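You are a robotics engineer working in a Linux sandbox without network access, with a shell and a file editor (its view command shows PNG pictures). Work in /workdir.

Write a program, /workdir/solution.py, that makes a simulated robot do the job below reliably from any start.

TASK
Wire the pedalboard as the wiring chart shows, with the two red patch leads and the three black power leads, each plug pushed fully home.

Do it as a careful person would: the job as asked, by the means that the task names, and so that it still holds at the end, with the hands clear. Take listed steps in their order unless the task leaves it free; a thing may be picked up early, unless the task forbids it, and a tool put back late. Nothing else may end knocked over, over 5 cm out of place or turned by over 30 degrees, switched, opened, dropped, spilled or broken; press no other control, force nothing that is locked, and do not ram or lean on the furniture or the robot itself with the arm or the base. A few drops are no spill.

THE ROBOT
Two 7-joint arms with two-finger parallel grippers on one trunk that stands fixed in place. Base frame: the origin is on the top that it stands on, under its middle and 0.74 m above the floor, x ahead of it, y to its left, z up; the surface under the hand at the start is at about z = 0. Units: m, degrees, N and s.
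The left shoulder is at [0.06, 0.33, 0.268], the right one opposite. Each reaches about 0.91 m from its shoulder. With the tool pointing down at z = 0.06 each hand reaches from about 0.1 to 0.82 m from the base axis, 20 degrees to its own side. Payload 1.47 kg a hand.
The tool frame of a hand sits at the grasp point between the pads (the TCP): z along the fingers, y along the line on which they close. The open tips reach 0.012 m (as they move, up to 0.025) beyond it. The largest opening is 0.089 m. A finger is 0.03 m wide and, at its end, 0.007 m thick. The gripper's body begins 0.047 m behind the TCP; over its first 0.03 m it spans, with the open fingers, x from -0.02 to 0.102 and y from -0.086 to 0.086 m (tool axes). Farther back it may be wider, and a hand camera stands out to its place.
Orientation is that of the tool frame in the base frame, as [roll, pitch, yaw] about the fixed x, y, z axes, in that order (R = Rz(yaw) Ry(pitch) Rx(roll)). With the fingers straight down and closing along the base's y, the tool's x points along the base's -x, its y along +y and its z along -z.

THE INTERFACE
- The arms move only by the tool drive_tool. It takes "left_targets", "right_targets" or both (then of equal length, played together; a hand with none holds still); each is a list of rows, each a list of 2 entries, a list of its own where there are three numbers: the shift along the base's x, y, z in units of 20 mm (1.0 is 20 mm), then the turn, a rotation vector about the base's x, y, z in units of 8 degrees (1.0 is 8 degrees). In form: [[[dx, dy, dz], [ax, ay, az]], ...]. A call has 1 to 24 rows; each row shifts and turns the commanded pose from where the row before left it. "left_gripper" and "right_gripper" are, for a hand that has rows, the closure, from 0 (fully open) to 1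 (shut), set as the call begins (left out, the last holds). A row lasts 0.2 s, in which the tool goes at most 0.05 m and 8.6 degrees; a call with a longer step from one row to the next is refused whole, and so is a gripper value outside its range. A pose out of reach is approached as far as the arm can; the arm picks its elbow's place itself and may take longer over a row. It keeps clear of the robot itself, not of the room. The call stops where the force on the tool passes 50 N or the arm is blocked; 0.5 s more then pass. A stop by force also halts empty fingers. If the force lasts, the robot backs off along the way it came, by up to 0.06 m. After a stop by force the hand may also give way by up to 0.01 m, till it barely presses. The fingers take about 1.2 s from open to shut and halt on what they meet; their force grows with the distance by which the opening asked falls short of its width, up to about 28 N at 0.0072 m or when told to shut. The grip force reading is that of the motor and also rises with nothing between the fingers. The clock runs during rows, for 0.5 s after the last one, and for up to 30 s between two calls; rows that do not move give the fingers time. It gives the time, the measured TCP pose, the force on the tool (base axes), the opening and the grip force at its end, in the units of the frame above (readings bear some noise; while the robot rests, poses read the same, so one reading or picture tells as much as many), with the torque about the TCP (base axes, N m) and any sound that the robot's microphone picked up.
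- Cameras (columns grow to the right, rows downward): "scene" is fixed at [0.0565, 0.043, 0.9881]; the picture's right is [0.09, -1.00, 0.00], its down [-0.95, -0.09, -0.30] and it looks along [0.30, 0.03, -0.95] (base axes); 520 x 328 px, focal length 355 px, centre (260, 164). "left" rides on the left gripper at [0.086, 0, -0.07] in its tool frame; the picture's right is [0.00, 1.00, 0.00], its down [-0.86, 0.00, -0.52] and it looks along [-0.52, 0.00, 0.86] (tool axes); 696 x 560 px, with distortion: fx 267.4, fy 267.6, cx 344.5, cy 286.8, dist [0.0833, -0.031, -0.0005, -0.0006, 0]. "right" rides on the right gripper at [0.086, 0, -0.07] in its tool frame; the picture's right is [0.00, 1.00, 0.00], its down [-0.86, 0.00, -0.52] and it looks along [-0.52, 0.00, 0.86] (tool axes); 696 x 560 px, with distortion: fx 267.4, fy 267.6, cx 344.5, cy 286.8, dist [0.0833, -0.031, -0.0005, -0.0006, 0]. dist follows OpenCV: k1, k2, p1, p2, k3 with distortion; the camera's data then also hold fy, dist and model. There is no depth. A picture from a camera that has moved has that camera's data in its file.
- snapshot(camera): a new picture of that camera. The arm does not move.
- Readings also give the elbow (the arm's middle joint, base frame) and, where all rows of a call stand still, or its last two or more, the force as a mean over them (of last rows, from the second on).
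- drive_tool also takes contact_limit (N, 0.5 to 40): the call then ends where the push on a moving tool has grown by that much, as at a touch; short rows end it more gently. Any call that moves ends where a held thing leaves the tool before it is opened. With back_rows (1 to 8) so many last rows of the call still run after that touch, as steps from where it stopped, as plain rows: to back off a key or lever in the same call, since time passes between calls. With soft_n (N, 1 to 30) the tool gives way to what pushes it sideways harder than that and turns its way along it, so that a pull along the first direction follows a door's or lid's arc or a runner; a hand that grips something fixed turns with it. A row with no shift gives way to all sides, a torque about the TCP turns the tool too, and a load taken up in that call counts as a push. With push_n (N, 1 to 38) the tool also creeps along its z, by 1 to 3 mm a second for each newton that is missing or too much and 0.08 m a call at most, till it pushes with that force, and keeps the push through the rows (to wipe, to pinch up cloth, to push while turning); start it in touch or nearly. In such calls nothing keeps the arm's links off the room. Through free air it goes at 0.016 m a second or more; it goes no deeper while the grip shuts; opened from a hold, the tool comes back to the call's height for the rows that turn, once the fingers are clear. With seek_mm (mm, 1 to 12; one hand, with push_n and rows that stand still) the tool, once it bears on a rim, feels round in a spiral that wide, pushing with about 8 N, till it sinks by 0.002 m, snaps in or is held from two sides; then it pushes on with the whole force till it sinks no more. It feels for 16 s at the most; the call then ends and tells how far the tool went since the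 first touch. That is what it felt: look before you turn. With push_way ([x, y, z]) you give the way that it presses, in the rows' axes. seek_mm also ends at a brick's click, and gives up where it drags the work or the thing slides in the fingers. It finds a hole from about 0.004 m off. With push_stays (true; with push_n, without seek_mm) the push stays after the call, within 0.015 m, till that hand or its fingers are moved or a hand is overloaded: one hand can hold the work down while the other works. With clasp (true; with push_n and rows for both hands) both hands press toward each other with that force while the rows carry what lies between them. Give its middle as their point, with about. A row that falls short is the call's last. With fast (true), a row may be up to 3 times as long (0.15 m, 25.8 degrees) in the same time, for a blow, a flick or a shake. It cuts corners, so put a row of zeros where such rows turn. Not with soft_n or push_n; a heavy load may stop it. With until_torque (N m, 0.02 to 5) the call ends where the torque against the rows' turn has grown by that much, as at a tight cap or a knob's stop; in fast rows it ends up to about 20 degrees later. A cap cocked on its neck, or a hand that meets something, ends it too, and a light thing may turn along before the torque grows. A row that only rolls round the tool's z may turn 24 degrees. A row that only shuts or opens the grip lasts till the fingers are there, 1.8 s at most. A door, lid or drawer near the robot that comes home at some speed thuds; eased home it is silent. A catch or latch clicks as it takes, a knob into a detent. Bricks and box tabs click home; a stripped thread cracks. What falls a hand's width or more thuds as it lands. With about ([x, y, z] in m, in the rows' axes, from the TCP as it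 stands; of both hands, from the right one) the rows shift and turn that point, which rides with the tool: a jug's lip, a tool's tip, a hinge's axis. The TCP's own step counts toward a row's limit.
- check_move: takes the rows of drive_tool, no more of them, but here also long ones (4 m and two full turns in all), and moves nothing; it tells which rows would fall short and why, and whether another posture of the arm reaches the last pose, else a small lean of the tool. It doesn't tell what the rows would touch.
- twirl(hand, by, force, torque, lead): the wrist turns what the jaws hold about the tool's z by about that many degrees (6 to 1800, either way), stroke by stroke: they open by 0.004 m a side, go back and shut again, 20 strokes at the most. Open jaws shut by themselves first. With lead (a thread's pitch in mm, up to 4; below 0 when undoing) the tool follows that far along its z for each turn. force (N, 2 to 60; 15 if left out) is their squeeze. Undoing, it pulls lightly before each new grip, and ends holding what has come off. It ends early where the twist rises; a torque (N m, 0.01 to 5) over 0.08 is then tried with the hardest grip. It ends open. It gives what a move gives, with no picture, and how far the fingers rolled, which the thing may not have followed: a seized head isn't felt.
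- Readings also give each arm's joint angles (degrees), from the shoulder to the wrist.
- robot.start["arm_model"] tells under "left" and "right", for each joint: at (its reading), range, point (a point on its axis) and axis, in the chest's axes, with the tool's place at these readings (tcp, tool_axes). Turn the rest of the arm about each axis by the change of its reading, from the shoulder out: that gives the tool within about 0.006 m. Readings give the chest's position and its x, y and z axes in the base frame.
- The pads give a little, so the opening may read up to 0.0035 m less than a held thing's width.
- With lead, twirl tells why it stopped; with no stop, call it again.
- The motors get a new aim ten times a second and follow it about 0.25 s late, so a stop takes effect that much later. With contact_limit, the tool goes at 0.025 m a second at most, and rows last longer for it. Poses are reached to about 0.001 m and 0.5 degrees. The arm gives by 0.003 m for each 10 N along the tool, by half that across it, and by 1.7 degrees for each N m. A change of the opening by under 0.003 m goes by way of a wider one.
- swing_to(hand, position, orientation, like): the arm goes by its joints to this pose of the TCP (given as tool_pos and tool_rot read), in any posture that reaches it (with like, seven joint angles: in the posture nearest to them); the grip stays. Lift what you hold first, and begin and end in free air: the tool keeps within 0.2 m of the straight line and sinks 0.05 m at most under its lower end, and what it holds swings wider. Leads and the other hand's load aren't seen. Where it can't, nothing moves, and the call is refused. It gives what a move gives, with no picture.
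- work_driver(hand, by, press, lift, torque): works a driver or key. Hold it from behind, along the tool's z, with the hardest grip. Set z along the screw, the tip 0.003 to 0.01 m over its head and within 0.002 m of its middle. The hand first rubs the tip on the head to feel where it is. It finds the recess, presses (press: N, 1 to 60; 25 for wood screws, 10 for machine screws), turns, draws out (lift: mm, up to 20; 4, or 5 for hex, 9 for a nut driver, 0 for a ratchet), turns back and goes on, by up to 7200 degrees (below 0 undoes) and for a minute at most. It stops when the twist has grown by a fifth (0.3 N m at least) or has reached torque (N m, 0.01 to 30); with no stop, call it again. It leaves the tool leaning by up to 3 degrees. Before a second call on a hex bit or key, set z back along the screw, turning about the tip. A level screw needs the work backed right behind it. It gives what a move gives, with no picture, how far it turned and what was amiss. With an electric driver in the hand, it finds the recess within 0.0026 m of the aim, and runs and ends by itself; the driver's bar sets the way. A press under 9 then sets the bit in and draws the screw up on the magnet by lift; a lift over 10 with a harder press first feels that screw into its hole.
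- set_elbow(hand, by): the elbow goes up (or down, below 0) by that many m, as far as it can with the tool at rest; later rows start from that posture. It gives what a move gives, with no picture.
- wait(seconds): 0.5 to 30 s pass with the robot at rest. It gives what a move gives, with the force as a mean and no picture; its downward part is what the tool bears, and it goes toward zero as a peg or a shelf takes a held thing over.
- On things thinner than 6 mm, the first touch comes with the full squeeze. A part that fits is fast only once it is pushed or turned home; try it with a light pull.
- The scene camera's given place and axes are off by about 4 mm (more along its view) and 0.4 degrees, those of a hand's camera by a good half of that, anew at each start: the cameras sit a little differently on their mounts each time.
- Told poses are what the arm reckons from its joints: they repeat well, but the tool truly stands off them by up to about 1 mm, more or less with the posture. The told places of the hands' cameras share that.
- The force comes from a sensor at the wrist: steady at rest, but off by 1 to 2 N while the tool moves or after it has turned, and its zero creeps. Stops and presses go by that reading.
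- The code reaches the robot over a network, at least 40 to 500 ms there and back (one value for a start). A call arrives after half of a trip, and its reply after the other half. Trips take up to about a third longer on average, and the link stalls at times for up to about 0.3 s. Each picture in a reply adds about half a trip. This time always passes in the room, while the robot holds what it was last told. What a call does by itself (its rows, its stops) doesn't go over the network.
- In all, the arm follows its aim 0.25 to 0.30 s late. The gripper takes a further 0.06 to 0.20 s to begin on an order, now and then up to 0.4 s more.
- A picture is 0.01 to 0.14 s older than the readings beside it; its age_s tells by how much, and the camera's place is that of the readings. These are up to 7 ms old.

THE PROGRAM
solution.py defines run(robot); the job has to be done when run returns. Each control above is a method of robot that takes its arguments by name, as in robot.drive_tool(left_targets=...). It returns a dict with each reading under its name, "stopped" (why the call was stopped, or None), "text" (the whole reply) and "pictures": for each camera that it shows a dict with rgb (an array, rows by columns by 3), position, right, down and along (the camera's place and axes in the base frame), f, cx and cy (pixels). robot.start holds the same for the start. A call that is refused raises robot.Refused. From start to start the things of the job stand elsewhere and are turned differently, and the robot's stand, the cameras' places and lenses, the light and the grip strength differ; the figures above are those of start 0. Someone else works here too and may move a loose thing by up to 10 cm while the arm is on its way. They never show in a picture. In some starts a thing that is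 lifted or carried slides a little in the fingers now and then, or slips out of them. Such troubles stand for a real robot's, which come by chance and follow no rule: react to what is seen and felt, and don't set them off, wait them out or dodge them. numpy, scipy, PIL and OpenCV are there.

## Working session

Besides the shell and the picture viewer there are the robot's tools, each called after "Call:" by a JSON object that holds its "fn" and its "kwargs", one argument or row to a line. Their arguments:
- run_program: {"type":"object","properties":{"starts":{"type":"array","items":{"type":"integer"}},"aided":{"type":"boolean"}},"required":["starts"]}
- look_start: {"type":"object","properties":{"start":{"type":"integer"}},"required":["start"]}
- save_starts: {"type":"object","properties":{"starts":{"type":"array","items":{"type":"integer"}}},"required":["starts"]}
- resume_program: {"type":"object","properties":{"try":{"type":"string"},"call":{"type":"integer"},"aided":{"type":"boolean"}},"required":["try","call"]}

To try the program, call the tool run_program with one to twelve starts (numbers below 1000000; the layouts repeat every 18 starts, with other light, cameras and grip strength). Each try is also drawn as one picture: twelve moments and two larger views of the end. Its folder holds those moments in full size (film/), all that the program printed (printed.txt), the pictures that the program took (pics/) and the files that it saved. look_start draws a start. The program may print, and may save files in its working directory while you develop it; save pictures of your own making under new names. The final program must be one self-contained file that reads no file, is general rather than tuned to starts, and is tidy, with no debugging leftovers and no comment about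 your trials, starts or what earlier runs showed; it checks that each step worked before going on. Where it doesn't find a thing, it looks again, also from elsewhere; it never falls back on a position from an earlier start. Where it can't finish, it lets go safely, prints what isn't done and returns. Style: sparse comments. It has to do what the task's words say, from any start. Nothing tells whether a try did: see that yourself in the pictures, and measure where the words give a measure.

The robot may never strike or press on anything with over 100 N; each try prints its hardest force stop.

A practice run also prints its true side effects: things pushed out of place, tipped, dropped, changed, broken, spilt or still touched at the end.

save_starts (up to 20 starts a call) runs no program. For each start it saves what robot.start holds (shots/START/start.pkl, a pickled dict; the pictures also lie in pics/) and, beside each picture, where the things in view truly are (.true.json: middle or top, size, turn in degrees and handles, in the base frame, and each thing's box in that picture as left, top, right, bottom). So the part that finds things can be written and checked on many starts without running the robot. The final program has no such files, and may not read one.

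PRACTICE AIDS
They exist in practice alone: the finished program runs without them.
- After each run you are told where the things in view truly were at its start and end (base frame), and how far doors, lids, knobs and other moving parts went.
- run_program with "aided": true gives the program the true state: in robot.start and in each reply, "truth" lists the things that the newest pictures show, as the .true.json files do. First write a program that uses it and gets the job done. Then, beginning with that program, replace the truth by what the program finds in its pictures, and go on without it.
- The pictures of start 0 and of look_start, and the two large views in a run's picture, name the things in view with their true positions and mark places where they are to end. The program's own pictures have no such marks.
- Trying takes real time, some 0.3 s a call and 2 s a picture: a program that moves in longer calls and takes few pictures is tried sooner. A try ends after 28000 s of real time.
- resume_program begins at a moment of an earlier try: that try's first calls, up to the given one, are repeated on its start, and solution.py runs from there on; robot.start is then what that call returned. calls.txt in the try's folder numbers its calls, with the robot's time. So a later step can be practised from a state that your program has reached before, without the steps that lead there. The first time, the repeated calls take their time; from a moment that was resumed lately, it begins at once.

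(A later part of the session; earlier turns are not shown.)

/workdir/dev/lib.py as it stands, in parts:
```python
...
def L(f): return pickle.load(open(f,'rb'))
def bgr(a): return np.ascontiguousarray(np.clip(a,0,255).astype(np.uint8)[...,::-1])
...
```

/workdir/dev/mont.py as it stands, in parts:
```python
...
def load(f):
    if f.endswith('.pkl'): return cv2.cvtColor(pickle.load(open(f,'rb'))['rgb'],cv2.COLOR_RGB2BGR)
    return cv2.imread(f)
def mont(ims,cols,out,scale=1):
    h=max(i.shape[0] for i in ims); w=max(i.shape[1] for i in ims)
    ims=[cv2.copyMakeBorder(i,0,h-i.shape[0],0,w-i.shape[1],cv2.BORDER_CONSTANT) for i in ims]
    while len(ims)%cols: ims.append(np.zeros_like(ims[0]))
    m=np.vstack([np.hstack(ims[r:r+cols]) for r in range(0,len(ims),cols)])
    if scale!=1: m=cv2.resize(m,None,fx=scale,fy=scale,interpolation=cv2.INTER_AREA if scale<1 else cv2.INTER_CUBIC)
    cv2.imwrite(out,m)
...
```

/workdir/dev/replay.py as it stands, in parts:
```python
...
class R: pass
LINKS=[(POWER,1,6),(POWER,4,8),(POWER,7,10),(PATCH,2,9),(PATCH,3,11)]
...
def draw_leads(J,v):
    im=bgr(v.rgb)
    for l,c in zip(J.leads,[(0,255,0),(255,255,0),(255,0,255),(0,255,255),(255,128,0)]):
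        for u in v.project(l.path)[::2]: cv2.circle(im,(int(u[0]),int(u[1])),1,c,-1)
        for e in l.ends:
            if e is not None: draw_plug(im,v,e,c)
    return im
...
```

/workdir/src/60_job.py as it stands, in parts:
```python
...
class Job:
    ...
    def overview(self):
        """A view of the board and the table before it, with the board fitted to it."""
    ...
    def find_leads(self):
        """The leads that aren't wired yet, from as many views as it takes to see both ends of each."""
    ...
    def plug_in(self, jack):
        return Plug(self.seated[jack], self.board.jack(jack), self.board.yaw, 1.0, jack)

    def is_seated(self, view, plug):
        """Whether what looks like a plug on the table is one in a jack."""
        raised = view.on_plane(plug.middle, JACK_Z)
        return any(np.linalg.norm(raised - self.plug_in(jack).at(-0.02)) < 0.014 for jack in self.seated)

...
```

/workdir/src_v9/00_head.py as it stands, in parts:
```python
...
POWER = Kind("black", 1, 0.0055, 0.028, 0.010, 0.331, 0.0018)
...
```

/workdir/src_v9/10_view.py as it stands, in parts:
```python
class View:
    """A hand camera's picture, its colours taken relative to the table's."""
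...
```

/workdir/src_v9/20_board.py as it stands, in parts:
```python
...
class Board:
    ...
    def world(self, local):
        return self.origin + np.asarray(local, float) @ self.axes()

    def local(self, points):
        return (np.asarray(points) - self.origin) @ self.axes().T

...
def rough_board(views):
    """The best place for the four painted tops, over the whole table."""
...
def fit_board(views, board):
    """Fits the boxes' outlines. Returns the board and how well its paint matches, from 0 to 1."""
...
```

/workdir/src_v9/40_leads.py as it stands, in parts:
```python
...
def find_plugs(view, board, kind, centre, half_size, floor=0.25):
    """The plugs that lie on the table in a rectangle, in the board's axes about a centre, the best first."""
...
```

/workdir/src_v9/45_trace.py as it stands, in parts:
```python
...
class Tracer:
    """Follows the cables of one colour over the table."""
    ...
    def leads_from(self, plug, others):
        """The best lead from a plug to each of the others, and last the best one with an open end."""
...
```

View /workdir/runs/037_start2023/film.png

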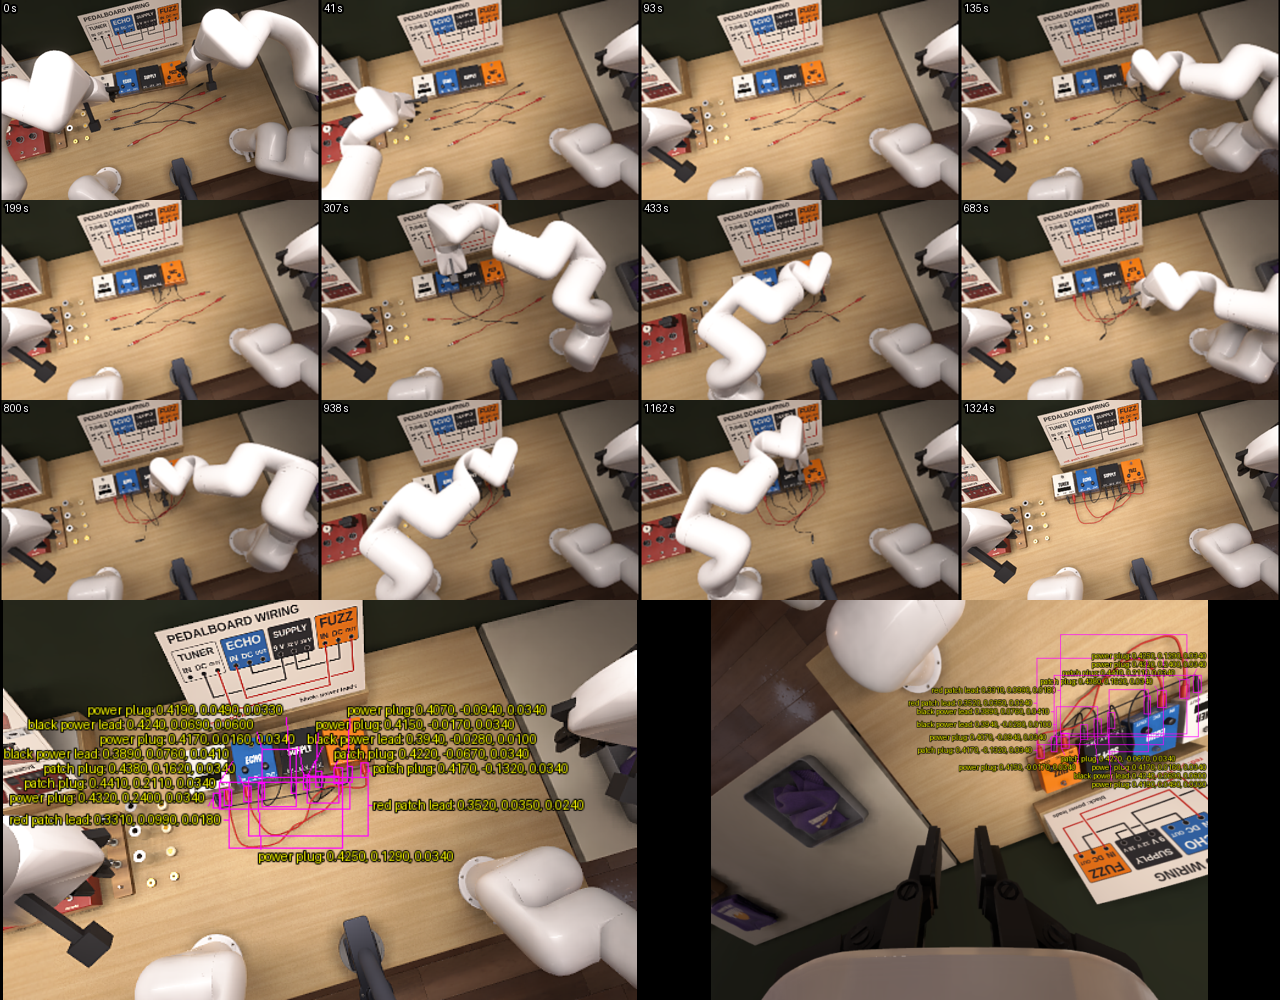

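```bash
cd /workdir && cat src/45_trace.py src/40_leads.py; python - <<'E'
import glob,json,os
for f in sorted(glob.glob('runs/037_start2023/pics/*.json'))[:70]:
    j=json.load(open(f)); print(os.path.basename(f)[:-5],j['position'],end=' | ')
E
```

```text
TRACE_STEP = 0.004


@dataclass(eq=False)
class Lead:
    """path runs from the first end's tail to the second's; an end that wasn't found is None."""
    kind: Kind
    ends: list
    path: np.ndarray
    cost: float

    def reversed(self):
        return Lead(self.kind, self.ends[::-1], self.path[::-1], self.cost)

    def seated_at(self):
        return next((end.jack for end in self.ends if end is not None and end.jack is not None), None)

    def shift_from(self, other):
        """From 0 to 2: how many of its ends lie elsewhere than another lead's."""
        def apart(a, b):
            return 0.5 if a is None or b is None else min(np.linalg.norm(a.middle - b.middle) / 0.04, 1)
        return min(sum(map(apart, self.ends, ends)) for ends in (other.ends, other.ends[::-1]))


class Tracer:
    """Follows the cables of one colour over the table."""
    CELL = 0.001

    def __init__(self, views, board, kind):
        self.views, self.board, self.kind = views, board, kind
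        self.corner = np.array([-0.42, -0.5])
        grid = np.meshgrid(np.arange(0, 0.62, self.CELL), np.arange(0, 1.0, self.CELL))
        points = board.world(np.stack([grid[0] + self.corner[0], grid[1] + self.corner[1], 0 * grid[0] + kind.cable_radius], -1))
        self.cost = np.full(points.shape[:2], 0.5, np.float32)
        for view in reversed(views):
            layers = view.at(view.layers, points)
            own = cv2.GaussianBlur(layers[..., kind.layer], (0, 0), 0.9)
            broad = cv2.morphologyEx(own, cv2.MORPH_OPEN, cv2.getStructuringElement(cv2.MORPH_ELLIPSE, (17, 17)))
            cover = cv2.dilate(layers[..., 1 - kind.layer], np.ones((3, 3)))
            seen = view.sees(points) & ~behind_board(view, board, points)
            crests = own[seen & (own - broad > 0.25) & (own > 0.93 * cv2.dilate(own, np.ones((3, 3))))]
            strong = np.clip(np.percentile(crests, 40), 0.5, 0.85) if len(crests) else 0.85
            cost = np.minimum(1 - np.minimum((own - 0.6 * broad) / strong, 1), 1 - 0.6 * cover)
            self.cost[seen] = cost[seen]

    def _start(self, plug):
        view = self.views[0]
        tail, back = self.board.local(view.on_plane([plug.tail, plug.tail - 0.01 * heading(plug.yaw)], self.kind.cable_radius))[:, :2]
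        return tail, np.arctan2(*(back - tail)[::-1])

    def _grow(self, plug):
        """Beam search for smooth paths along the colour; one (places, headings, costs, parents) for each step."""
        place, way = self._start(plug)
        sideways, turned = (grid.ravel() for grid in np.meshgrid(np.linspace(-0.003, 0.003, 7), np.linspace(-0.3, 0.3, 5)))
        places = place + sideways[:, None] * beside(way)[:2]
        steps = [(places, way + turned, (sideways / 0.003) ** 2 * 0.3 + turned ** 2 * 4, None)]
        turns = np.array([-0.55, -0.36, -0.22, -0.12, -0.05, 0, 0.05, 0.12, 0.22, 0.36, 0.55])
        astray = np.zeros(len(places))
        for _ in range(round(1.12 * self.kind.cable / TRACE_STEP)):
            places, ways, costs, _ = steps[-1]
            parents = np.repeat(np.arange(len(ways)), len(turns))
            turn = np.tile(turns, len(ways))
            ways = ways[parents] + turn
            ahead = TRACE_STEP * np.stack([np.cos(ways), np.sin(ways)], -1)
            places = places[parents] + ahead
            miss = sample(self.cost, (np.stack([places, places - ahead / 2]) - self.corner) / self.CELL, 0.7).mean(axis=0)
            costs = costs[parents] + miss + np.minimum(9 * turn ** 2, 2.4 * abs(turn))
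            astray = 0.75 * astray[parents] + miss
            order = np.argsort(costs + 3 * astray)
            cells = np.c_[places / 0.0016, wrap(ways) / 0.1][order].round() @ [1e6, 1e3, 1]
            keep = order[np.sort(np.unique(cells, return_index=True)[1])[:900]]
            steps.append((places[keep], ways[keep], costs[keep], parents[keep]))
            astray = astray[keep]
        return steps

    def _path(self, steps, count, index):
        path = []
        for places, _, _, parents in steps[count::-1]:
            path.append([*places[index], self.kind.cable_radius])
            index = index if parents is None else parents[index]
        return self.board.world(path[::-1])

    def leads_from(self, plug, others):
        """The best lead from a plug to each of the others, and last the best one with an open end."""
        steps = self._grow(plug)
        full = self.kind.cable / TRACE_STEP
        leads = []
        for other in others:
            place, way = self._start(other)
            best = (np.inf, 0, 0)
            for count in range(round(0.75 * full), len(steps)):
                places, ways, costs, _ = steps[count]
                total = costs + 1.5 * np.linalg.norm(places - place, axis=1) / TRACE_STEP + 3 * abs(wrap(ways - way - np.pi))
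                best = min(best, (total.min() + ((count / full - 1) / 0.04) ** 2, count, int(np.argmin(total))))
            leads.append(Lead(self.kind, [plug, other], self._path(steps, *best[1:]), best[0]))
        costs = steps[round(full)][2]
        return leads + [Lead(self.kind, [plug, None], self._path(steps, round(full), np.argmin(costs)), costs.min())]


def pair_up(tracer, plugs, count, earlier):
    """The likeliest leads, as many as count, between these plugs. Plugs that sit in jacks are all used."""
    singles, pairs = [], {}
    for a, plug in enumerate(plugs):
        others = [b for b in range(len(plugs)) if b != a]
        *joined, single = tracer.leads_from(plug, [plugs[b] for b in others])
        singles.append(single)
        for b, lead in zip(others, joined):
            key = (min(a, b), max(a, b))
            if key not in pairs or lead.cost < pairs[key].cost:
                pairs[key] = lead

    def price(lead):
        doubt = sum(45 if plug is None else 60 * (1 - plug.score) for plug in lead.ends)
        return lead.cost + doubt + 8 * min((lead.shift_from(old) for old in earlier), default=0)

    def finds_mate(k):
        return any(k in key and lead.cost < singles[k].cost + 10 for key, lead in pairs.items())

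    single_prices = [price(lead) + 50 * finds_mate(k) for k, lead in enumerate(singles)]
    pair_prices = {key: price(lead) for key, lead in pairs.items()}

    def best(left, wanted):
        if not left or not wanted:
            return 150 * wanted + 1000 * sum(plugs[k].jack is not None for k in left), []
        a, rest = left[0], left[1:]
        cost, leads = best(rest, wanted)
        choices = [(cost + 1000 * (plugs[a].jack is not None), leads)]
        cost, leads = best(rest, wanted - 1)
        choices.append((cost + single_prices[a], [singles[a]] + leads))
        for b in rest:
            if plugs[a].jack is None or plugs[b].jack is None:
                cost, leads = best([k for k in rest if k != b], wanted - 1)
                choices.append((cost + pair_prices[a, b], [pairs[a, b]] + leads))
        return min(choices, key=lambda choice: choice[0])

    return best(list(range(len(plugs))), count)[1]


HOME_LENGTH, HOME_WITHIN = 0.028, 0.002


@dataclass
class Plug:
    """front is the middle of the body's front face; the pin points along yaw."""
    kind: Kind
    front: np.ndarray
    yaw: float
    score: float = 0.0
    jack: int = None

    def at(self, ahead):
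        return self.front + heading(self.yaw) * ahead

    @property
    def middle(self):
        return self.at(-self.kind.body / 2)

    @property
    def tail(self):
        return self.at(-self.kind.body - self.kind.relief)


def plug_scores(view, kind, fronts, yaws):
    """How much the picture looks like a level plug at each of these places."""
    axis = np.stack([np.cos(yaws), np.sin(yaws), 0 * yaws], -1)
    sight = fronts - view.place
    across = np.cross(axis, sight)
    across /= np.linalg.norm(across, axis=-1, keepdims=True)
    slant = abs((sight * axis).sum(-1)) / np.linalg.norm(np.cross(axis, sight), axis=-1)
    r, length, pin = kind.radius, kind.body, kind.pin
    bulge = slant[:, None, None] * r

    def pixels(aheads, sides, outward=0):
        ahead = np.array(aheads)[None, :, None] + outward * bulge
        points = fronts[:, None, None] + ahead[..., None] * axis[:, None, None]
        return view.project(points + np.array(sides)[None, None, :, None] * across[:, None, None])

    def look(aheads, sides, outward=0):
        uv = pixels(aheads, sides, outward)
        values = sample(view.layers, uv)
        hidden = sample(view.free, uv) < 0.5
        values[hidden] = 0.4
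        return values[..., kind.layer], values[..., 1 - kind.layer], values[..., 2]

    stations = np.linspace(-length + 0.0015, -0.0015, 8)
    own, other, _ = look(stations, [-r + 0.0014, 0, r - 0.0014])
    filled = np.minimum(own + 0.6 * other, 1)
    body = 0.5 * filled.mean(axis=1).min(axis=1) + 0.25 * filled.min(axis=2).mean(axis=1) + 0.25 * own.mean(axis=(1, 2))
    flanks = look(stations, [-r - 0.0018, r + 0.0018])[0].mean(axis=1)
    shoulders = look([0.002, 0.004], [-r + 0.0004, r - 0.0004], 0.5)[0].mean(axis=1)
    neck = look([-length - 0.003, -length - 0.006, -length - 0.009], [-r - 0.0003, r + 0.0003], -0.5)[0].mean(axis=1)
    own, other, _ = look(-length - np.array([0.002, 0.005, 0.008, 0.012, 0.016, 0.02, 0.024]), [-0.0015, 0, 0.0015])
    tail = np.minimum(own + 0.6 * other, 1).max(axis=2).mean(axis=1)
    own, _, anything = look(np.linspace(0.003, pin - 0.003, 4), [0])
    metal = (anything - own * (kind is PATCH)).mean(axis=(1, 2))
    beyond = look(np.array([0.014, 0.018, 0.022]), [-r * 0.7, 0, r * 0.7])[0].max(axis=2).mean(axis=1)
    clutter = sum(weight * (0.7 * pair.min(axis=1) + 0.3 * pair.max(axis=1))
                  for weight, pair in ((0.6, flanks), (0.35, shoulders), (0.25, neck)))
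    # The pin is paler than the strain relief, which tells the ends apart where cables lie at both.
    ends = np.linspace(0.0025, 0.0075, 4)
    fore, aft = (sample(view.tone, pixels(end, [-0.0014, 0, 0.0014]), 1.0)[..., 2].mean(axis=(1, 2)) for end in (ends, -length - ends))
    paler = np.log(fore / aft)
    doubt = 0.3 * beyond * (1 - 0.85 * metal * ramp(paler, 0.2, 0.6)) + 0.45 * ramp(paler, 0.25, -0.35)
    return body * (0.45 + 0.4 * tail + 0.15 * metal) - clutter - doubt


def refine_plug(view, plug):
    """Climbs to the best fit nearby."""
    steps = np.array(list(itertools.product((0, -1, 1), repeat=3)), float)
    middle, yaw, half = plug.middle, plug.yaw, plug.kind.body / 2
    for size in (0.002, 0.002, 0.001, 0.001, 0.0005, 0.0005, 0.00025):
        yaws = yaw + steps[:, 2] * size * 35
        middles = middle + size * (steps[:, :1] * heading(yaw) + 0.6 * steps[:, 1:2] * beside(yaw))
        scores = plug_scores(view, plug.kind, middles + half * np.stack([np.cos(yaws), np.sin(yaws), 0 * yaws], -1), yaws)
        best = np.argmax(scores)
        middle, yaw = middles[best], yaws[best]
    return Plug(plug.kind, middle + half * heading(yaw), wrap(yaw), float(scores[best]))


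def polish_plug(view, plug):
    """The best of several climbs, since a cable alongside may hold a single one askew."""
    starts = [Plug(plug.kind, plug.front + aside * beside(plug.yaw), plug.yaw + turn)
              for aside in (0, -0.002, 0.002) for turn in (0, -0.2, 0.2)]
    return max((refine_plug(view, start) for start in starts), key=lambda fit: fit.score)


def behind_board(view, board, points):
    """True where the line of sight to a point passes through a box, or the point lies under the board."""
    local, eye = board.local(points), board.local(view.place)
    hidden = (abs(local[..., 1]) < PLATE_HALF - 0.003) & (local[..., 0] > PLATE_FRONT + 0.002) & (local[..., 0] < PLATE_BACK)
    for height in (BOX_FOOT, 0.042, BOX_TOP):
        share = (height - local[..., 2]) / (eye[2] - local[..., 2])
        x, y = (local[..., k] + share * (eye[k] - local[..., k]) for k in (0, 1))
        hidden |= (share > 0) & (abs(y) < 0.222) & (x > -0.001) & (x < BOX_DEPTH + 0.002)
    return hidden


def find_plugs(view, board, kind, centre, half_size, floor=0.25):
    """The plugs that lie on the table in a rectangle, in the board's axes about a centre, the best first."""
    step = 0.0015
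    grid = np.meshgrid(*(np.arange(-half, half, step) for half in half_size), indexing="ij")
    points = np.array([*centre[:2], kind.radius]) + np.stack([*grid, 0 * grid[0]], -1) @ board.axes()
    colour = view.at(view.layers, points)[..., kind.layer] * view.sees(points) * ~behind_board(view, board, points)
    colour *= np.hypot(points[..., 0], points[..., 1]) > TRUNK_FOOT
    thick = cv2.GaussianBlur(colour, (0, 0), 0.55 * kind.radius / step)
    wide = cv2.GaussianBlur(colour, (0, 0), 2.5 * kind.radius / step)
    thick[(thick < 0.6) | (wide > 0.72)] = 0
    seeds = []
    while len(seeds) < 150 and thick.max() > 0:
        row, column = np.unravel_index(np.argmax(thick), thick.shape)
        seeds.append(points[row, column])
        cv2.circle(thick, (int(column), int(row)), 3, 0, -1)
    if not seeds:
        return []
    turns = np.linspace(-np.pi, np.pi, 36, endpoint=False)
    yaws = np.tile(turns, len(seeds))
    fronts = np.repeat(seeds, len(turns), axis=0) + kind.body / 2 * np.stack([np.cos(yaws), np.sin(yaws), 0 * yaws], -1)
    scores = plug_scores(view, kind, fronts, yaws)
    tried, found = [], []
    for k in np.argsort(-scores)[:300]:
        rough = Plug(kind, fronts[k], yaws[k])
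        if scores[k] < floor - 0.3 or len(tried) >= 30:
            break
        if all(np.linalg.norm(rough.middle - p.middle) > 0.012 or abs(wrap(rough.yaw - p.yaw)) > 0.4 for p in tried):
            tried.append(rough)
            found.append(refine_plug(view, rough))
    plugs = []
    for plug in sorted(found, key=lambda p: -p.score):
        if plug.score > floor and not any(overlap(plug, other) for other in plugs):
            plugs.append(plug)
    return plugs


def overlap(a, b):
    """Whether two fits claim the same body."""
    spots = np.linspace(0.15, 0.85, 8)
    first, second = (np.array([p.at(-p.kind.body * s) for s in spots]) for p in (a, b))
    return (np.linalg.norm(first[:, None] - second, axis=-1).min(axis=1) < 0.0065).mean() > 0.3


def shoulder(view, board, jack, kind):
    """Where the body of the plug in this jack ends: how far before the face, and how far to the left. None if there is no plug."""
    way, step = heading(board.yaw), 0.0005
    across = np.cross(way, board.jack(jack) - view.place)
    across /= np.linalg.norm(across)
    lengths, drifts = np.arange(0.008, 0.072, step), np.arange(-0.009, 0.0091, step)
    sides = drifts[:, None] + np.array([-1, 0, 1]) * (kind.radius - 0.0011)
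    layers = view.at(view.layers, board.jack(jack) - lengths[:, None, None, None] * way + sides[..., None] * across)
    filled = np.minimum(layers[..., kind.layer] + 0.5 * layers[..., 1 - kind.layer], 1)
    body, flanks = filled.min(axis=-1), filled[..., ::2].mean(axis=-1)
    ends = np.arange(28, round((kind.pin + 0.024) / step))
    marks = np.array([0.6 * body[end - 24:end].mean(axis=0) + 0.4 * flanks[end - 5:end].mean(axis=0) - flanks[end:end + 6].mean(axis=0)
                      for end in ends])
    end, drift = np.unravel_index(np.argmax(marks), marks.shape)
    return (lengths[ends[end]], drifts[drift] / (across @ beside(board.yaw))) if marks.max() > 0.25 else None


def standing_out(view, board, seated):
    """How far each plug that is seen stands out of its jack. Plugs that are home end on one line."""
    near = [jack for jack in seated if abs(JACK_ALONG[jack] - board.local(view.place)[1]) < 0.2]
    found = {jack: place[0] for jack in near if (place := shoulder(view, board, jack, seated[jack]))}
    lengths, alongs = np.array(list(found.values())), JACK_ALONG[list(found)]
    lines = [HOME_LENGTH + offset + slope * alongs for offset in np.linspace(-0.004, 0.004, 33) for slope in np.linspace(-0.03, 0.03, 25)]
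    line = min(lines, key=lambda line: (abs(np.clip(lengths - line, -0.003, 0.0012)) + 0.1 * abs(line - HOME_LENGTH)).sum())
    return dict(zip(found, lengths - line))
000_left [0.2444, 0.2109, 0.4313] | 000_right [0.2776, -0.147, 0.3852] | 000_scene [0.1328, 0.0554, 0.9778] | 006_right [0.3003, 0.0019, 0.4622] | 008_right [0.3896, 0.0749, 0.337] | 011_right [0.2133, 0.1291, 0.241] | 013_right [0.2273, 0.0469, 0.2312] | 016_right [0.2552, 0.0856, 0.2212] | 020_right [0.2599, 0.0852, 0.2321] | 024_left [0.2132, 0.1279, 0.2407] | 026_left [0.2271, 0.0465, 0.2307] | 029_left [0.2554, 0.0849, 0.221] | 033_left [0.2595, 0.0849, 0.2308] | 035_left [0.3705, 0.0776, 0.3403] | 038_left [0.3681, 0.2182, 0.2307] | 050_left [0.3033, -0.0052, 0.1849] | 073_left [0.37, 0.0773, 0.3405] | 077_right [0.3863, -0.2267, 0.2319] | 089_right [0.2998, -0.0607, 0.1855] | 110_right [0.3748, 0.0783, 0.341] | 113_right [0.2783, -0.1629, 0.2313] | 125_right [0.309, 0.0212, 0.1863] | 146_right [0.376, 0.0774, 0.3417] | 150_left [0.2874, 0.2369, 0.231] | 161_left [0.3146, 0.1086, 0.1848] | 182_left [0.3714, 0.0774, 0.3406] | 185_right [0.3368, -0.2236, 0.2316] | 196_right [0.2988, -0.0936, 0.1857] | 225_right [0.3746, 0.078, 0.3408] | 228_left [0.3386, 0.2543, 0.2312] | 238_left [0.3199, 0.1352, 0.1849] | 267_left [0.378, 0.0732, 0.3412] | 269_left [0.2792, 0.1384, 0.231] | 279_left [0.3211, 0.2173, 0.1845] | 288_left [0.3775, 0.0728, 0.3411] | 290_left [0.4097, 0.1722, 0.2509] | 292_left [0.4005, -0.0284, 0.2509] | 294_left [0.3981, -0.101, 0.2308] | 313_left [0.3778, 0.0733, 0.3404] | 315_left [0.4091, 0.1726, 0.2508] | 317_left [0.4007, -0.0284, 0.2508] | 319_left [0.3778, 0.0736, 0.3409] | 321_left [0.3291, 0.245, 0.3206] | 324_left [0.3168, -0.0955, 0.3209] | 326_left [0.2852, -0.2928, 0.2309]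 | 336_left [0.312, -0.0338, 0.1841] | 362_left [0.3778, 0.0728, 0.3409] | 365_right [0.1824, 0.2295, 0.2315] | 375_right [0.3211, 0.1857, 0.1856] | 404_right [0.3829, 0.0725, 0.3415] | 406_right [0.2114, -0.1274, 0.2312] | 416_right [0.3209, 0.0832, 0.1845] | 434_right [0.3844, 0.0736, 0.3414] | 436_right [0.3345, 0.2454, 0.3211] | 438_right [0.32, -0.0948, 0.3213] | 441_right [0.2993, -0.0021, 0.232] | 451_right [0.383, 0.0729, 0.3413] | 453_right [0.3338, 0.2453, 0.3218] | 455_right [0.3205, -0.0939, 0.3211] | 457_right [0.3044, -0.0115, 0.231] | 459_right [0.3822, 0.0735, 0.3414] | 461_right [0.3352, 0.2467, 0.3211] | 463_right [0.3202, -0.094, 0.3213] | 466_right [0.3043, -0.01, 0.2317] | 468_right [0.3832, 0.0741, 0.3414] | 470_right [0.3344, 0.2458, 0.3215] | 472_right [0.3205, -0.0939, 0.3212] | 474_right [0.3036, -0.0107, 0.2308] | 476_right [0.3832, 0.0739, 0.3417] | 478_right [0.3345, 0.2456, 0.3214] | 
```

```bash
cd /workdir && cat src/10_view.py; cat dev/mont.py
```

```text
class View:
    """A hand camera's picture, its colours taken relative to the table's."""

    def __init__(self, picture, gap, shift=np.zeros(3)):
        self.rgb = np.asarray(picture["rgb"], np.float32)
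        self.axes = np.array([picture["right"], picture["down"], picture["along"]], float)
        self.place = np.array(picture["position"], float) + shift @ self.axes
        self.focal = np.array([picture["f"], picture.get("fy", picture["f"])], float)
        self.centre = np.array([picture["cx"], picture["cy"]], float)
        self.dist = np.array(picture.get("dist", np.zeros(5)), float)
        self.free = self._clear_of_hand(gap)
        red, green, blue = np.moveaxis(self.rgb + 1, -1, 0)
        wood = (self.free > 0) & (red > 45) & (abs(green / red - 0.78) < 0.13) & (abs(blue / red - 0.54) < 0.14)
        self.wood = np.median(self.rgb[wood], axis=0) if wood.sum() > 500 else np.array([165.0, 128.0, 87.0])
        self.tone = ((self.rgb + 1) / self.wood).astype(np.float32)

    def _clear_of_hand(self, gap):
        free = np.ones(self.rgb.shape[:2], np.float32)
        free[482:] = 0
        half = gap / 2
        tip = finger_reach(gap)
        for side in (-1, 1):
            outline = [(x, side * (half + y), z) for x in (-0.019, 0.019)
                       for y, z in ((-0.003, tip + 0.003), (0.011, tip + 0.003), (-0.003, tip - 0.04), (0.02, tip - 0.035))]
            link = [(x, side * (half + y), tip + z) for x in (-0.021, 0.021)
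                    for y, z in ((0.0, -0.03), (0.018, -0.028), (0.04, -0.06), (0.0, -0.06), (0.045, -0.075))]
            for part in (outline, link):
                uv = self.pixels((np.array(part) - CAMERA_AT) @ CAMERA_AXES.T)
                cv2.fillConvexPoly(free, cv2.convexHull(np.clip(uv, -2000, 2000).astype(np.int32)), 0)
        return free

    def pixels(self, local):
        depth = np.maximum(local[..., 2], 1e-4)
        x, y = local[..., 0] / depth, local[..., 1] / depth
        r2 = np.minimum(x * x + y * y, 3.2)
        k1, k2, p1, p2, k3 = self.dist
        gain = 1 + r2 * (k1 + r2 * (k2 + r2 * k3))
        return np.stack([x * gain + 2 * p1 * x * y + p2 * (r2 + 2 * x * x),
                         y * gain + p1 * (r2 + 2 * y * y) + 2 * p2 * x * y], -1) * self.focal + self.centre

    def project(self, points):
        return np.clip(self.pixels((np.asarray(points) - self.place) @ self.axes.T), -1e4, 1e4).astype(np.float32)

    def at(self, image, points, outside=0.0):
        return sample(image, self.project(points), outside)

    def on_plane(self, points, height):
        """Where the lines of sight through these points meet a level plane."""
        rays = np.asarray(points) - self.place
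        return self.place + rays * ((height - self.place[2]) / rays[..., 2:])

    def sees(self, points):
        return self.at(self.free, points) > 0.99

    @cached_property
    def shade(self):
        return np.log(self.rgb.max(axis=-1) + 12)

    def paints(self):
        """How much each pixel looks like each box's paint."""
        red, green, blue = np.moveaxis(self.tone, -1, 0)
        white = ramp(blue / red, 1.15, 1.4) * ramp(blue / red, 2.6, 2.0) * ramp(green, 0.7, 1.0)
        blues = ramp(blue / red, 2.3, 4.0) * ramp(blue, 0.4, 0.7)
        black = ramp(green, 0.6, 0.35) * ramp(blue / red, 0.9, 1.25) * ramp(blue / red, 3.2, 2.2)
        orange = ramp(blue / red, 0.7, 0.25) * ramp(green / red, 0.40, 0.50) * ramp(green / red, 0.88, 0.76)
        return [paint * self.free for paint in (white, blues, black, orange)]

    @cached_property
    def layers(self):
        """Per pixel: how red, how black, and how unlike the bare table it is."""
        wood, red, _ = np.moveaxis(self.tone @ UNMIX, -1, 0)
        bright = np.maximum(self.tone[..., 1], 0.05)
        bare = ((abs(wood / bright - 1) < 0.4) & (abs(red / bright) < 0.12) & (bright > 0.35)) * self.free
        small = cv2.resize(np.dstack([bright * bare, bare]).astype(np.float32), None, fx=0.25, fy=0.25, interpolation=cv2.INTER_AREA)
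        spread = sum(cv2.GaussianBlur(small, (0, 0), sigma) * weight for sigma, weight in ((4, 1), (14, 0.05)))
        light = cv2.resize((spread[..., 0] + 1e-5) / (spread[..., 1] + 1e-5), bright.shape[::-1])
        redness = ramp(red / light, 0.10, 0.55) * ramp(red / np.maximum(self.tone[..., 0], 0.1), 0.15, 0.5)
        foreign = ramp(cv2.GaussianBlur(wood, (0, 0), 0.7) / light, 0.62, 0.2)
        dark = ramp(self.tone[..., 0] / light, 0.72, 0.36)
        sheen = ramp(foreign, 0.6, 1.0) * ramp(self.tone[..., 0] / light, 1.0, 0.7)
        black = np.maximum(dark, sheen) * (1 - ramp(redness, 0.15, 0.6))
        return np.dstack([redness, black, np.maximum(np.maximum(redness, black), foreign)])

    def finger_fit(self, gap):
        """How well each finger's outline fits the picture, for each shift of the camera in SHIFTS."""
        tip, half = finger_reach(gap) + TIP_SEEN, gap / 2
        probes = []
        for side in (-1, 1):
            edges = [((0.015, side * (half + y), tip), (0, -1)) for y in np.linspace(0.003, 0.006, 8)]
            edges += [((0.015, side * (half + 0.007), tip - z), (side, 0)) for z in np.linspace(0.002, 0.016, 6)]
            edges += [((x, side * half, tip), (-side, 0)) for x in np.linspace(-0.012, 0.01, 6)]
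            for point, out in edges:
                local = (np.array(point) - CAMERA_AT) @ CAMERA_AXES.T
                uv = self.pixels(local - SHIFTS)
                probes.append([uv + np.multiply(out, 1.2), uv - np.multiply(out, 1.2)])
        shade = cv2.GaussianBlur(self.tone[..., 0], (0, 0), 0.6)
        outer, inner = np.moveaxis(sample(shade, np.array(probes)), 1, 0)
        return np.clip(outer - inner, -0.2, 0.8).reshape(2, -1, len(SHIFTS)).mean(axis=1)


def finger_reach(gap):
    """How far the fingertips stand beyond the TCP at this opening."""
    return np.interp(gap, [0.0, 0.015, 0.027, 0.036, 0.045, 0.062, 0.089], [0.0246, 0.0255, 0.0254, 0.0247, 0.024, 0.021, 0.0128])


import sys,cv2,numpy as np,pickle
def load(f):
    if f.endswith('.pkl'): return cv2.cvtColor(pickle.load(open(f,'rb'))['rgb'],cv2.COLOR_RGB2BGR)
    return cv2.imread(f)
def mont(ims,cols,out,scale=1):
    h=max(i.shape[0] for i in ims); w=max(i.shape[1] for i in ims)
    ims=[cv2.copyMakeBorder(i,0,h-i.shape[0],0,w-i.shape[1],cv2.BORDER_CONSTANT) for i in ims]
    while len(ims)%cols: ims.append(np.zeros_like(ims[0]))
    m=np.vstack([np.hstack(ims[r:r+cols]) for r in range(0,len(ims),cols)])
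    if scale!=1: m=cv2.resize(m,None,fx=scale,fy=scale,interpolation=cv2.INTER_AREA if scale<1 else cv2.INTER_CUBIC)
    cv2.imwrite(out,m)
if __name__=='__main__':
    mont([load(f) for f in sys.argv[4:]],int(sys.argv[2]),sys.argv[1],float(sys.argv[3]))
```

```bash
cd /workdir && cat > dev/t_2023.py <<'E'
exec(open('/workdir/dev/replay.py').read())
D='runs/037_start2023/pics/'
def JV(n,gap=0.0216,d=D):
    j=json.load(open(d+n+'.json')); j['rgb']=cv2.imread(d+n+'.png')[...,::-1]
    return View(j,gap)
def job(n,seated,leads=[],d=D,layout=7):
    v=JV(n,d=d); r=R(); r.start=L('shots/%d/start.pkl'%layout); J=Job(r)
    J.board,m=fit_board([v],rough_board([v])); J.links=LINKS; J.seated=seated; J.views=[v]; J.leads=leads
    J.look_from=lambda *a,**k: v
    return J,v
if __name__=='__main__':
    ims=[]; leads=[]
    for n,seated in (('035_left',{}),('073_left',{7:POWER}),('110_right',{7:POWER,10:POWER}),('146_right',{7:POWER,10:POWER,8:POWER})):
        J,v=job(n,seated,leads); print(n); J.find_leads(); leads=J.leads
        ims+= [bgr(v.rgb)[130:470,80:620],draw_leads(J,v)[130:470,80:620]]
    mont(ims,2,'v/a.png',1.5)
E
python dev/t_2023.py
```

```text
035_left
lead red 3.3 (None, [-241.0, 76.0], 106, 0.97) (None, [-117.0, -380.0], -74, 0.62)
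lead red 3.9 (None, [-102.0, 166.0], 95, 0.96) (None, [-68.0, -309.0], -86, 0.94)
lead black 3.5 (None, [-203.0, -216.0], -110, 0.99) (None, [-158.0, 156.0], 91, 0.97)
lead black 4.7 (None, [-124.0, -225.0], -116, 0.99) (None, [-70.0, 142.0], 94, 0.98)
lead black 5.4 (None, [-20.0, -308.0], -75, 0.97) (None, [-145.0, 50.0], 98, 0.93)
073_left
lead red 3.9 (None, [-117.0, -379.0], -74, 0.6) (None, [-241.0, 76.0], 106, 0.97)
lead red 3.5 (None, [-103.0, 166.0], 94, 0.94) (None, [-68.0, -308.0], -87, 0.94)
lead black 52.4 (None, [-20.0, -307.0], -76, 0.96) (7, [-14.0, -58.0], 0, 1.0)
lead black 2.8 (None, [-203.0, -216.0], -112, 0.99) (None, [-158.0, 157.0], 89, 0.99)
lead black 19.1 (None, [-136.0, -243.0], -118, 0.97) (None, [-145.0, 50.0], 98, 0.95)
110_right
lead red 5.9 (None, [-70.0, -296.0], -86, 0.89) (None, [-100.0, 163.0], 94, 0.83)
lead red 5.3 (None, [-234.0, 76.0], 105, 0.86) (None, [-116.0, -366.0], -76, 0.67)
lead black 13.2 (None, [-153.0, 155.0], 90, 0.91) (None, [-199.0, -208.0], -112, 0.87)
lead black 30.4 (None, [-144.0, 45.0], 107, 0.81) (None, [-135.0, -243.0], -117, 0.85)
146_right
lead red 5.4 (None, [-100.0, 164.0], 94, 0.82) (None, [-69.0, -297.0], -86, 0.88)
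lead red 3.6 (None, [-234.0, 77.0], 105, 0.85) (None, [-115.0, -369.0], -72, 0.73)
lead black 46.6 (None, [-153.0, 155.0], 89, 0.94) (8, [-14.0, -90.0], 0, 1.0)
lead black 49.2 (None, [-199.0, -208.0], -112, 0.85) (None, [-146.0, 46.0], 109, 0.81)
```

View /workdir/v/a.png

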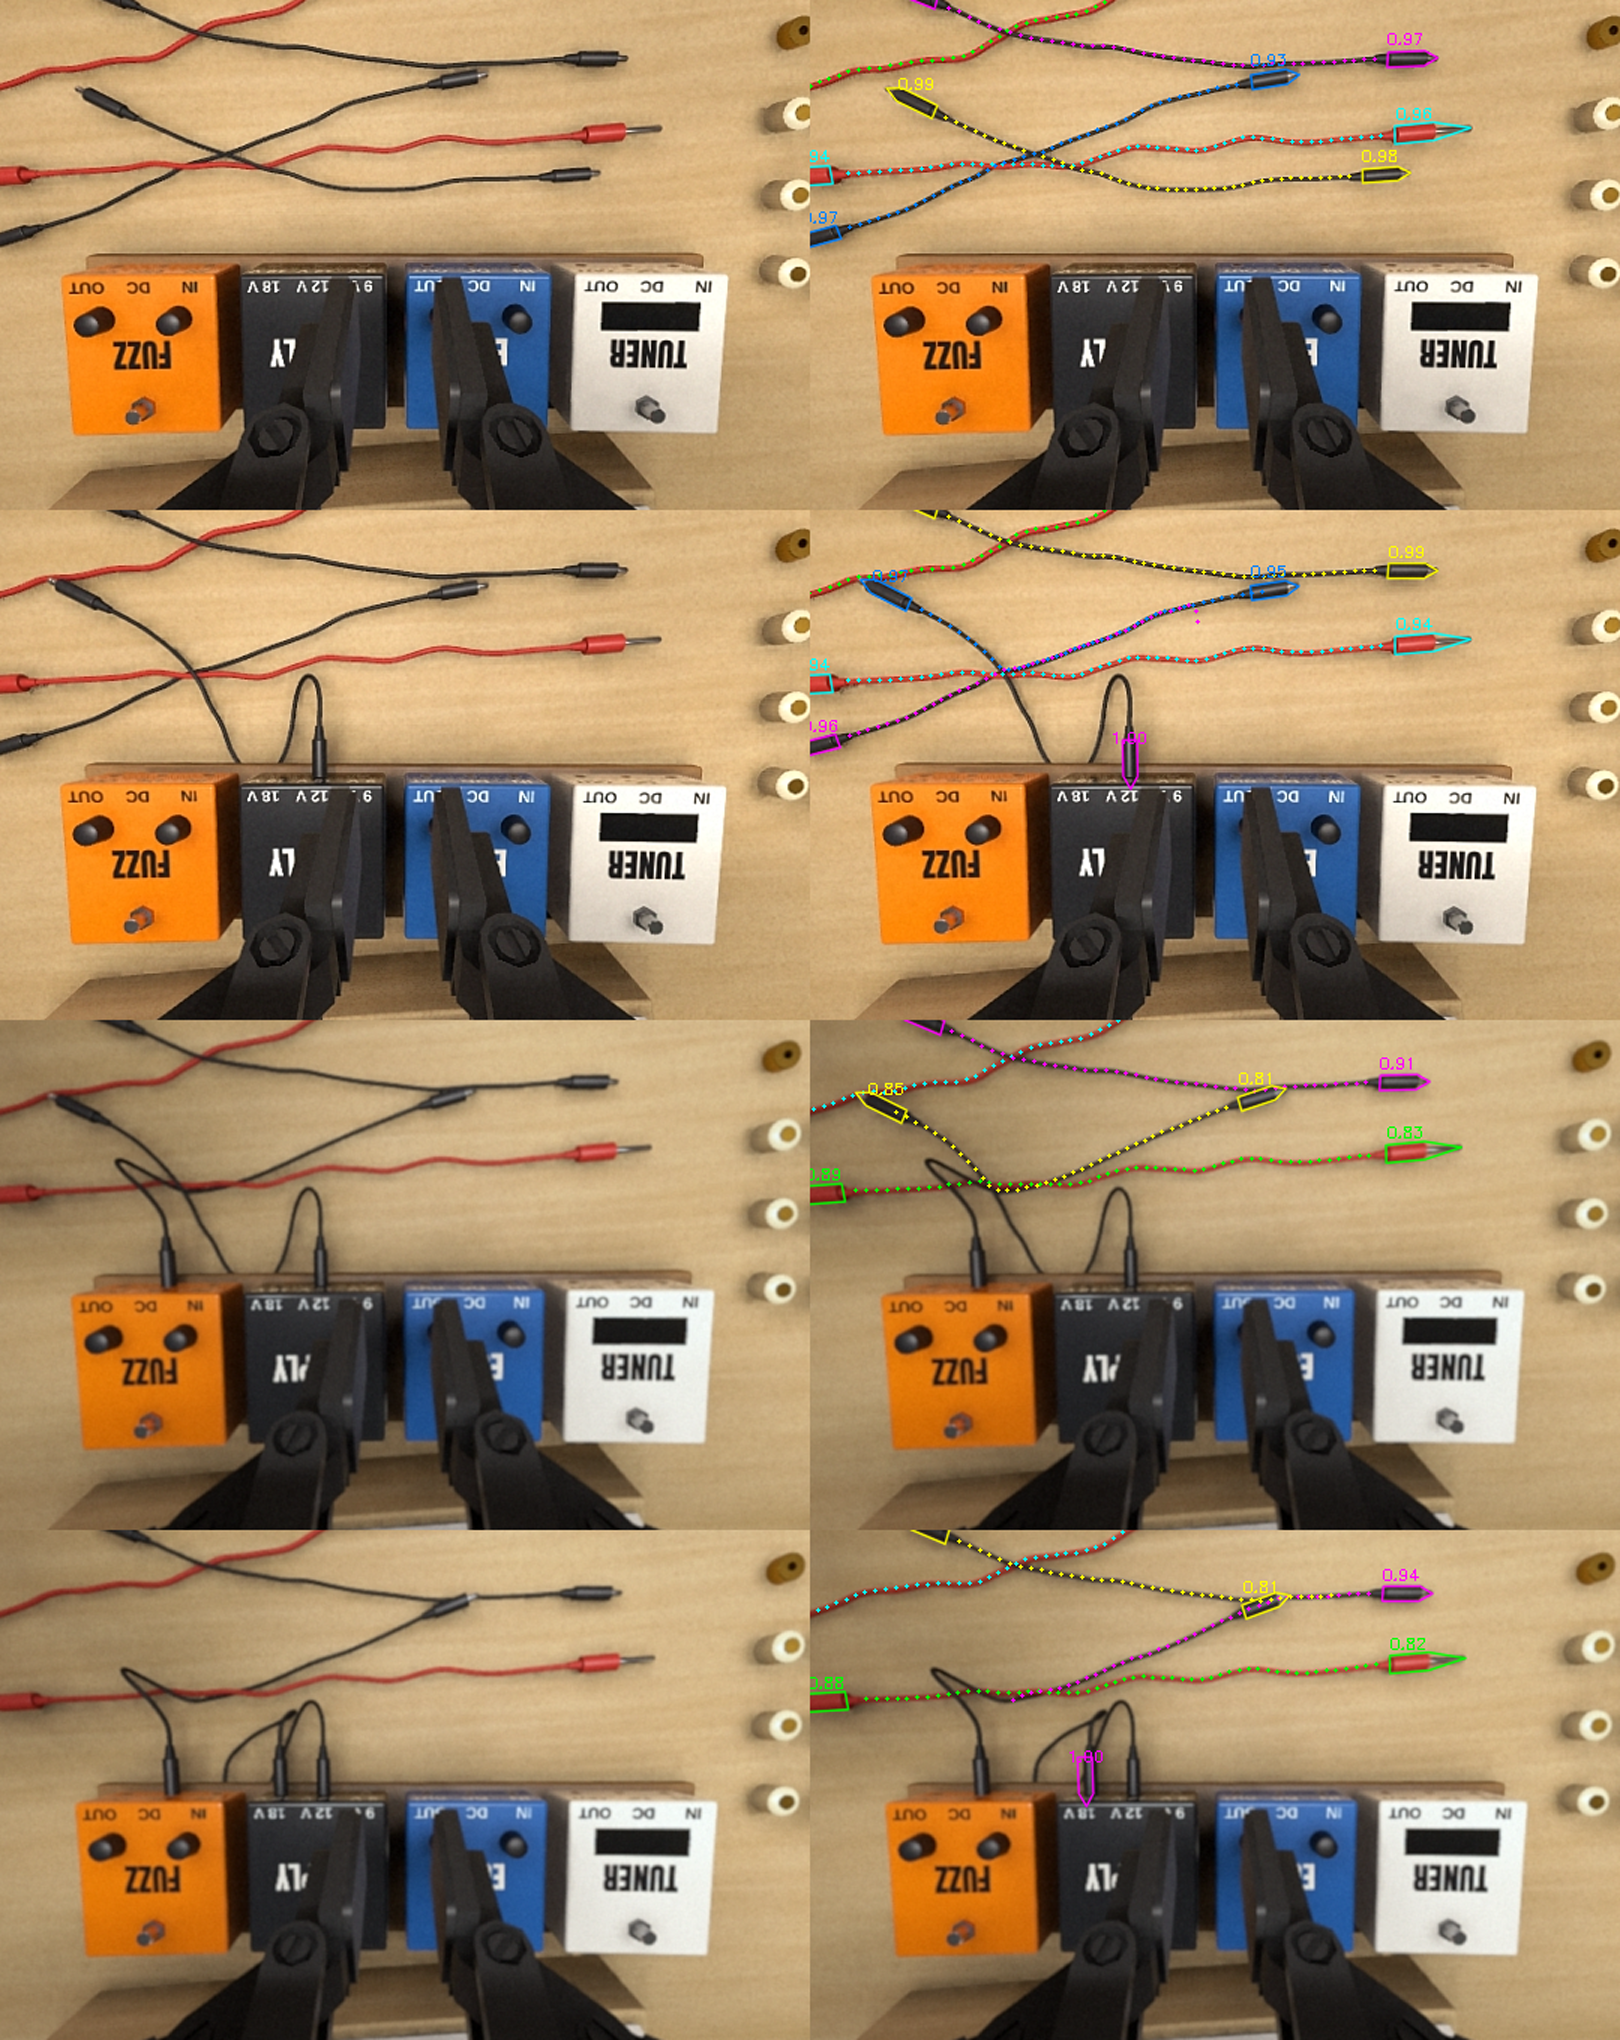

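```bash
cd /workdir && nproc && free -g | head -2 && cat > /tmp/t1.py <<'E'
exec(open('/workdir/dev/t_2023.py').read().split("if __name__")[0])
J,v=job('073_left',{7:POWER})
plugs=[J.plug_in(7)]+[p for p in find_plugs(v,J.board,POWER,J.board.world([-0.14,0,0]),(0.28,0.46),0.35) if not J.is_seated(v,p)]
T=Tracer([v],J.board,POWER)
for p in plugs: print(np.round(J.board.local(p.middle)[:2]*1000),round(p.score,2))
ims=[]
for a,p in enumerate(plugs):
    ls=T.leads_from(p,plugs); print(a,np.round([l.cost for l in ls]))
    if a==0 or abs(J.board.local(p.middle)[0]+0.136)<0.004:
        k=0 if a else next(i for i,q in enumerate(plugs) if abs(J.board.local(q.middle)[0]+0.136)<0.004)
        J.leads=[ls[k],ls[-1]]; ims.append(draw_leads(J,v)[130:400,80:500])
c=cv2.cvtColor((T.cost*255).clip(0,255).astype(np.uint8),cv2.COLOR_GRAY2BGR)[150:620,200:470].transpose(1,0,2)
mont(ims+[np.ascontiguousarray(c)],2,'v/a.png',1.7)
E
python /tmp/t1.py; python - <<'E'
import pickle,glob
f=sorted(glob.glob('/workdir/runs/022_start96/p*overview.pkl'))[2]
p=pickle.load(open(f,'rb')); print(p['seated']); t=p['truth']; t=t['things'] if isinstance(t,dict) else t
for x in t: print({k:x[k] for k in ('name','centre')})
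E
ls -d runs/*/ | while read d; do n=$(ls $d | grep -c overview.pkl); [ $n -gt 0 ] && echo -n "$d:$n "; done
```

```text
2
               total        used        free      shared  buff/cache   available
Mem:               3           0           3           0           0           3
[-14. -58.] 1.0
[-158.  157.] 0.99
[-203. -216.] 0.99
[-136. -243.] 0.97
[ -20. -307.] 0.96
[-145.   50.] 0.95
0 [114. 193. 151. 125.  88. 168.  34.]
1 [ 42. 123.   3.  22.  44.  84.   3.]
2 [ 54.   3.  83.  89. 118.  21.   2.]
3 [ 71.  22. 101.  97.  56.  19.   7.]
4 [52. 41. 67. 52. 57.  5.  4.]
5 [ 48. 134.  36.  19.   5.  99.   4.]
{11: 'red'}
{'name': 'red patch lead', 'centre': [0.359, -0.091, 0.01]}
{'name': 'patch plug', 'centre': [0.324, 0.131, 0.007]}
{'name': 'patch plug', 'centre': [0.441, -0.219, 0.034]}
{'name': 'red patch lead', 'centre': [0.284, 0.057, 0.003]}
{'name': 'patch plug', 'centre': [0.295, 0.299, 0.007]}
{'name': 'patch plug', 'centre': [0.274, -0.185, 0.007]}
{'name': 'black power lead', 'centre': [0.385, 0.024, 0.005]}
{'name': 'power plug', 'centre': [0.382, 0.209, 0.006]}
{'name': 'power plug', 'centre': [0.357, -0.159, 0.006]}
{'name': 'black power lead', 'centre': [0.263, 0.079, 0.006]}
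{'name': 'power plug', 'centre': [0.347, 0.24, 0.006]}
{'name': 'power plug', 'centre': [0.228, -0.093, 0.006]}
{'name': 'black power lead', 'centre': [0.221, -0.043, 0.002]}
{'name': 'power plug', 'centre': [0.208, 0.143, 0.005]}
{'name': 'power plug', 'centre': [0.237, -0.229, 0.006]}
{'name': 'pedalboard', 'centre': [0.501, -0.013, 0.039]}
runs/008_start21/:36 runs/008_start30/:37 runs/009_start21/:12 runs/009_start30/:21 runs/012_start37/:41 runs/012_start47/:19 runs/012_start51/:29 runs/015_start37/:1 runs/016_start37/:1 runs/017_start37/:1 runs/018_start37/:1 runs/020_start55/:37 runs/020_start60/:19 runs/020_start65/:14 runs/020_start69/:13 runs/021_start73/:30 runs/021_start76/:17 runs/021_start80/:14 runs/021_start82/:33 runs/021_start85/:18 runs/021_start89/:16 runs/022_start102/:19 runs/022_start103/:12 runs/022_start90/:13 runs/022_start91/:16 runs/022_start96/:14 runs/022_start98/:13 runs/024_start115/:12 runs/026_start109/:17 runs/027_start126/:51 runs/027_start135/:16 runs/028_start126/:21 runs/028_start20/:20 runs/028_start27/:19 runs/028_start34/:19 runs/035_start1020/:18 runs/035_start1038/:18 runs/035_start1056/:32 runs/035_start1074/:26 runs/036_start1056/:32 runs/036_start27/:24 runs/036_start34/:17 
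```

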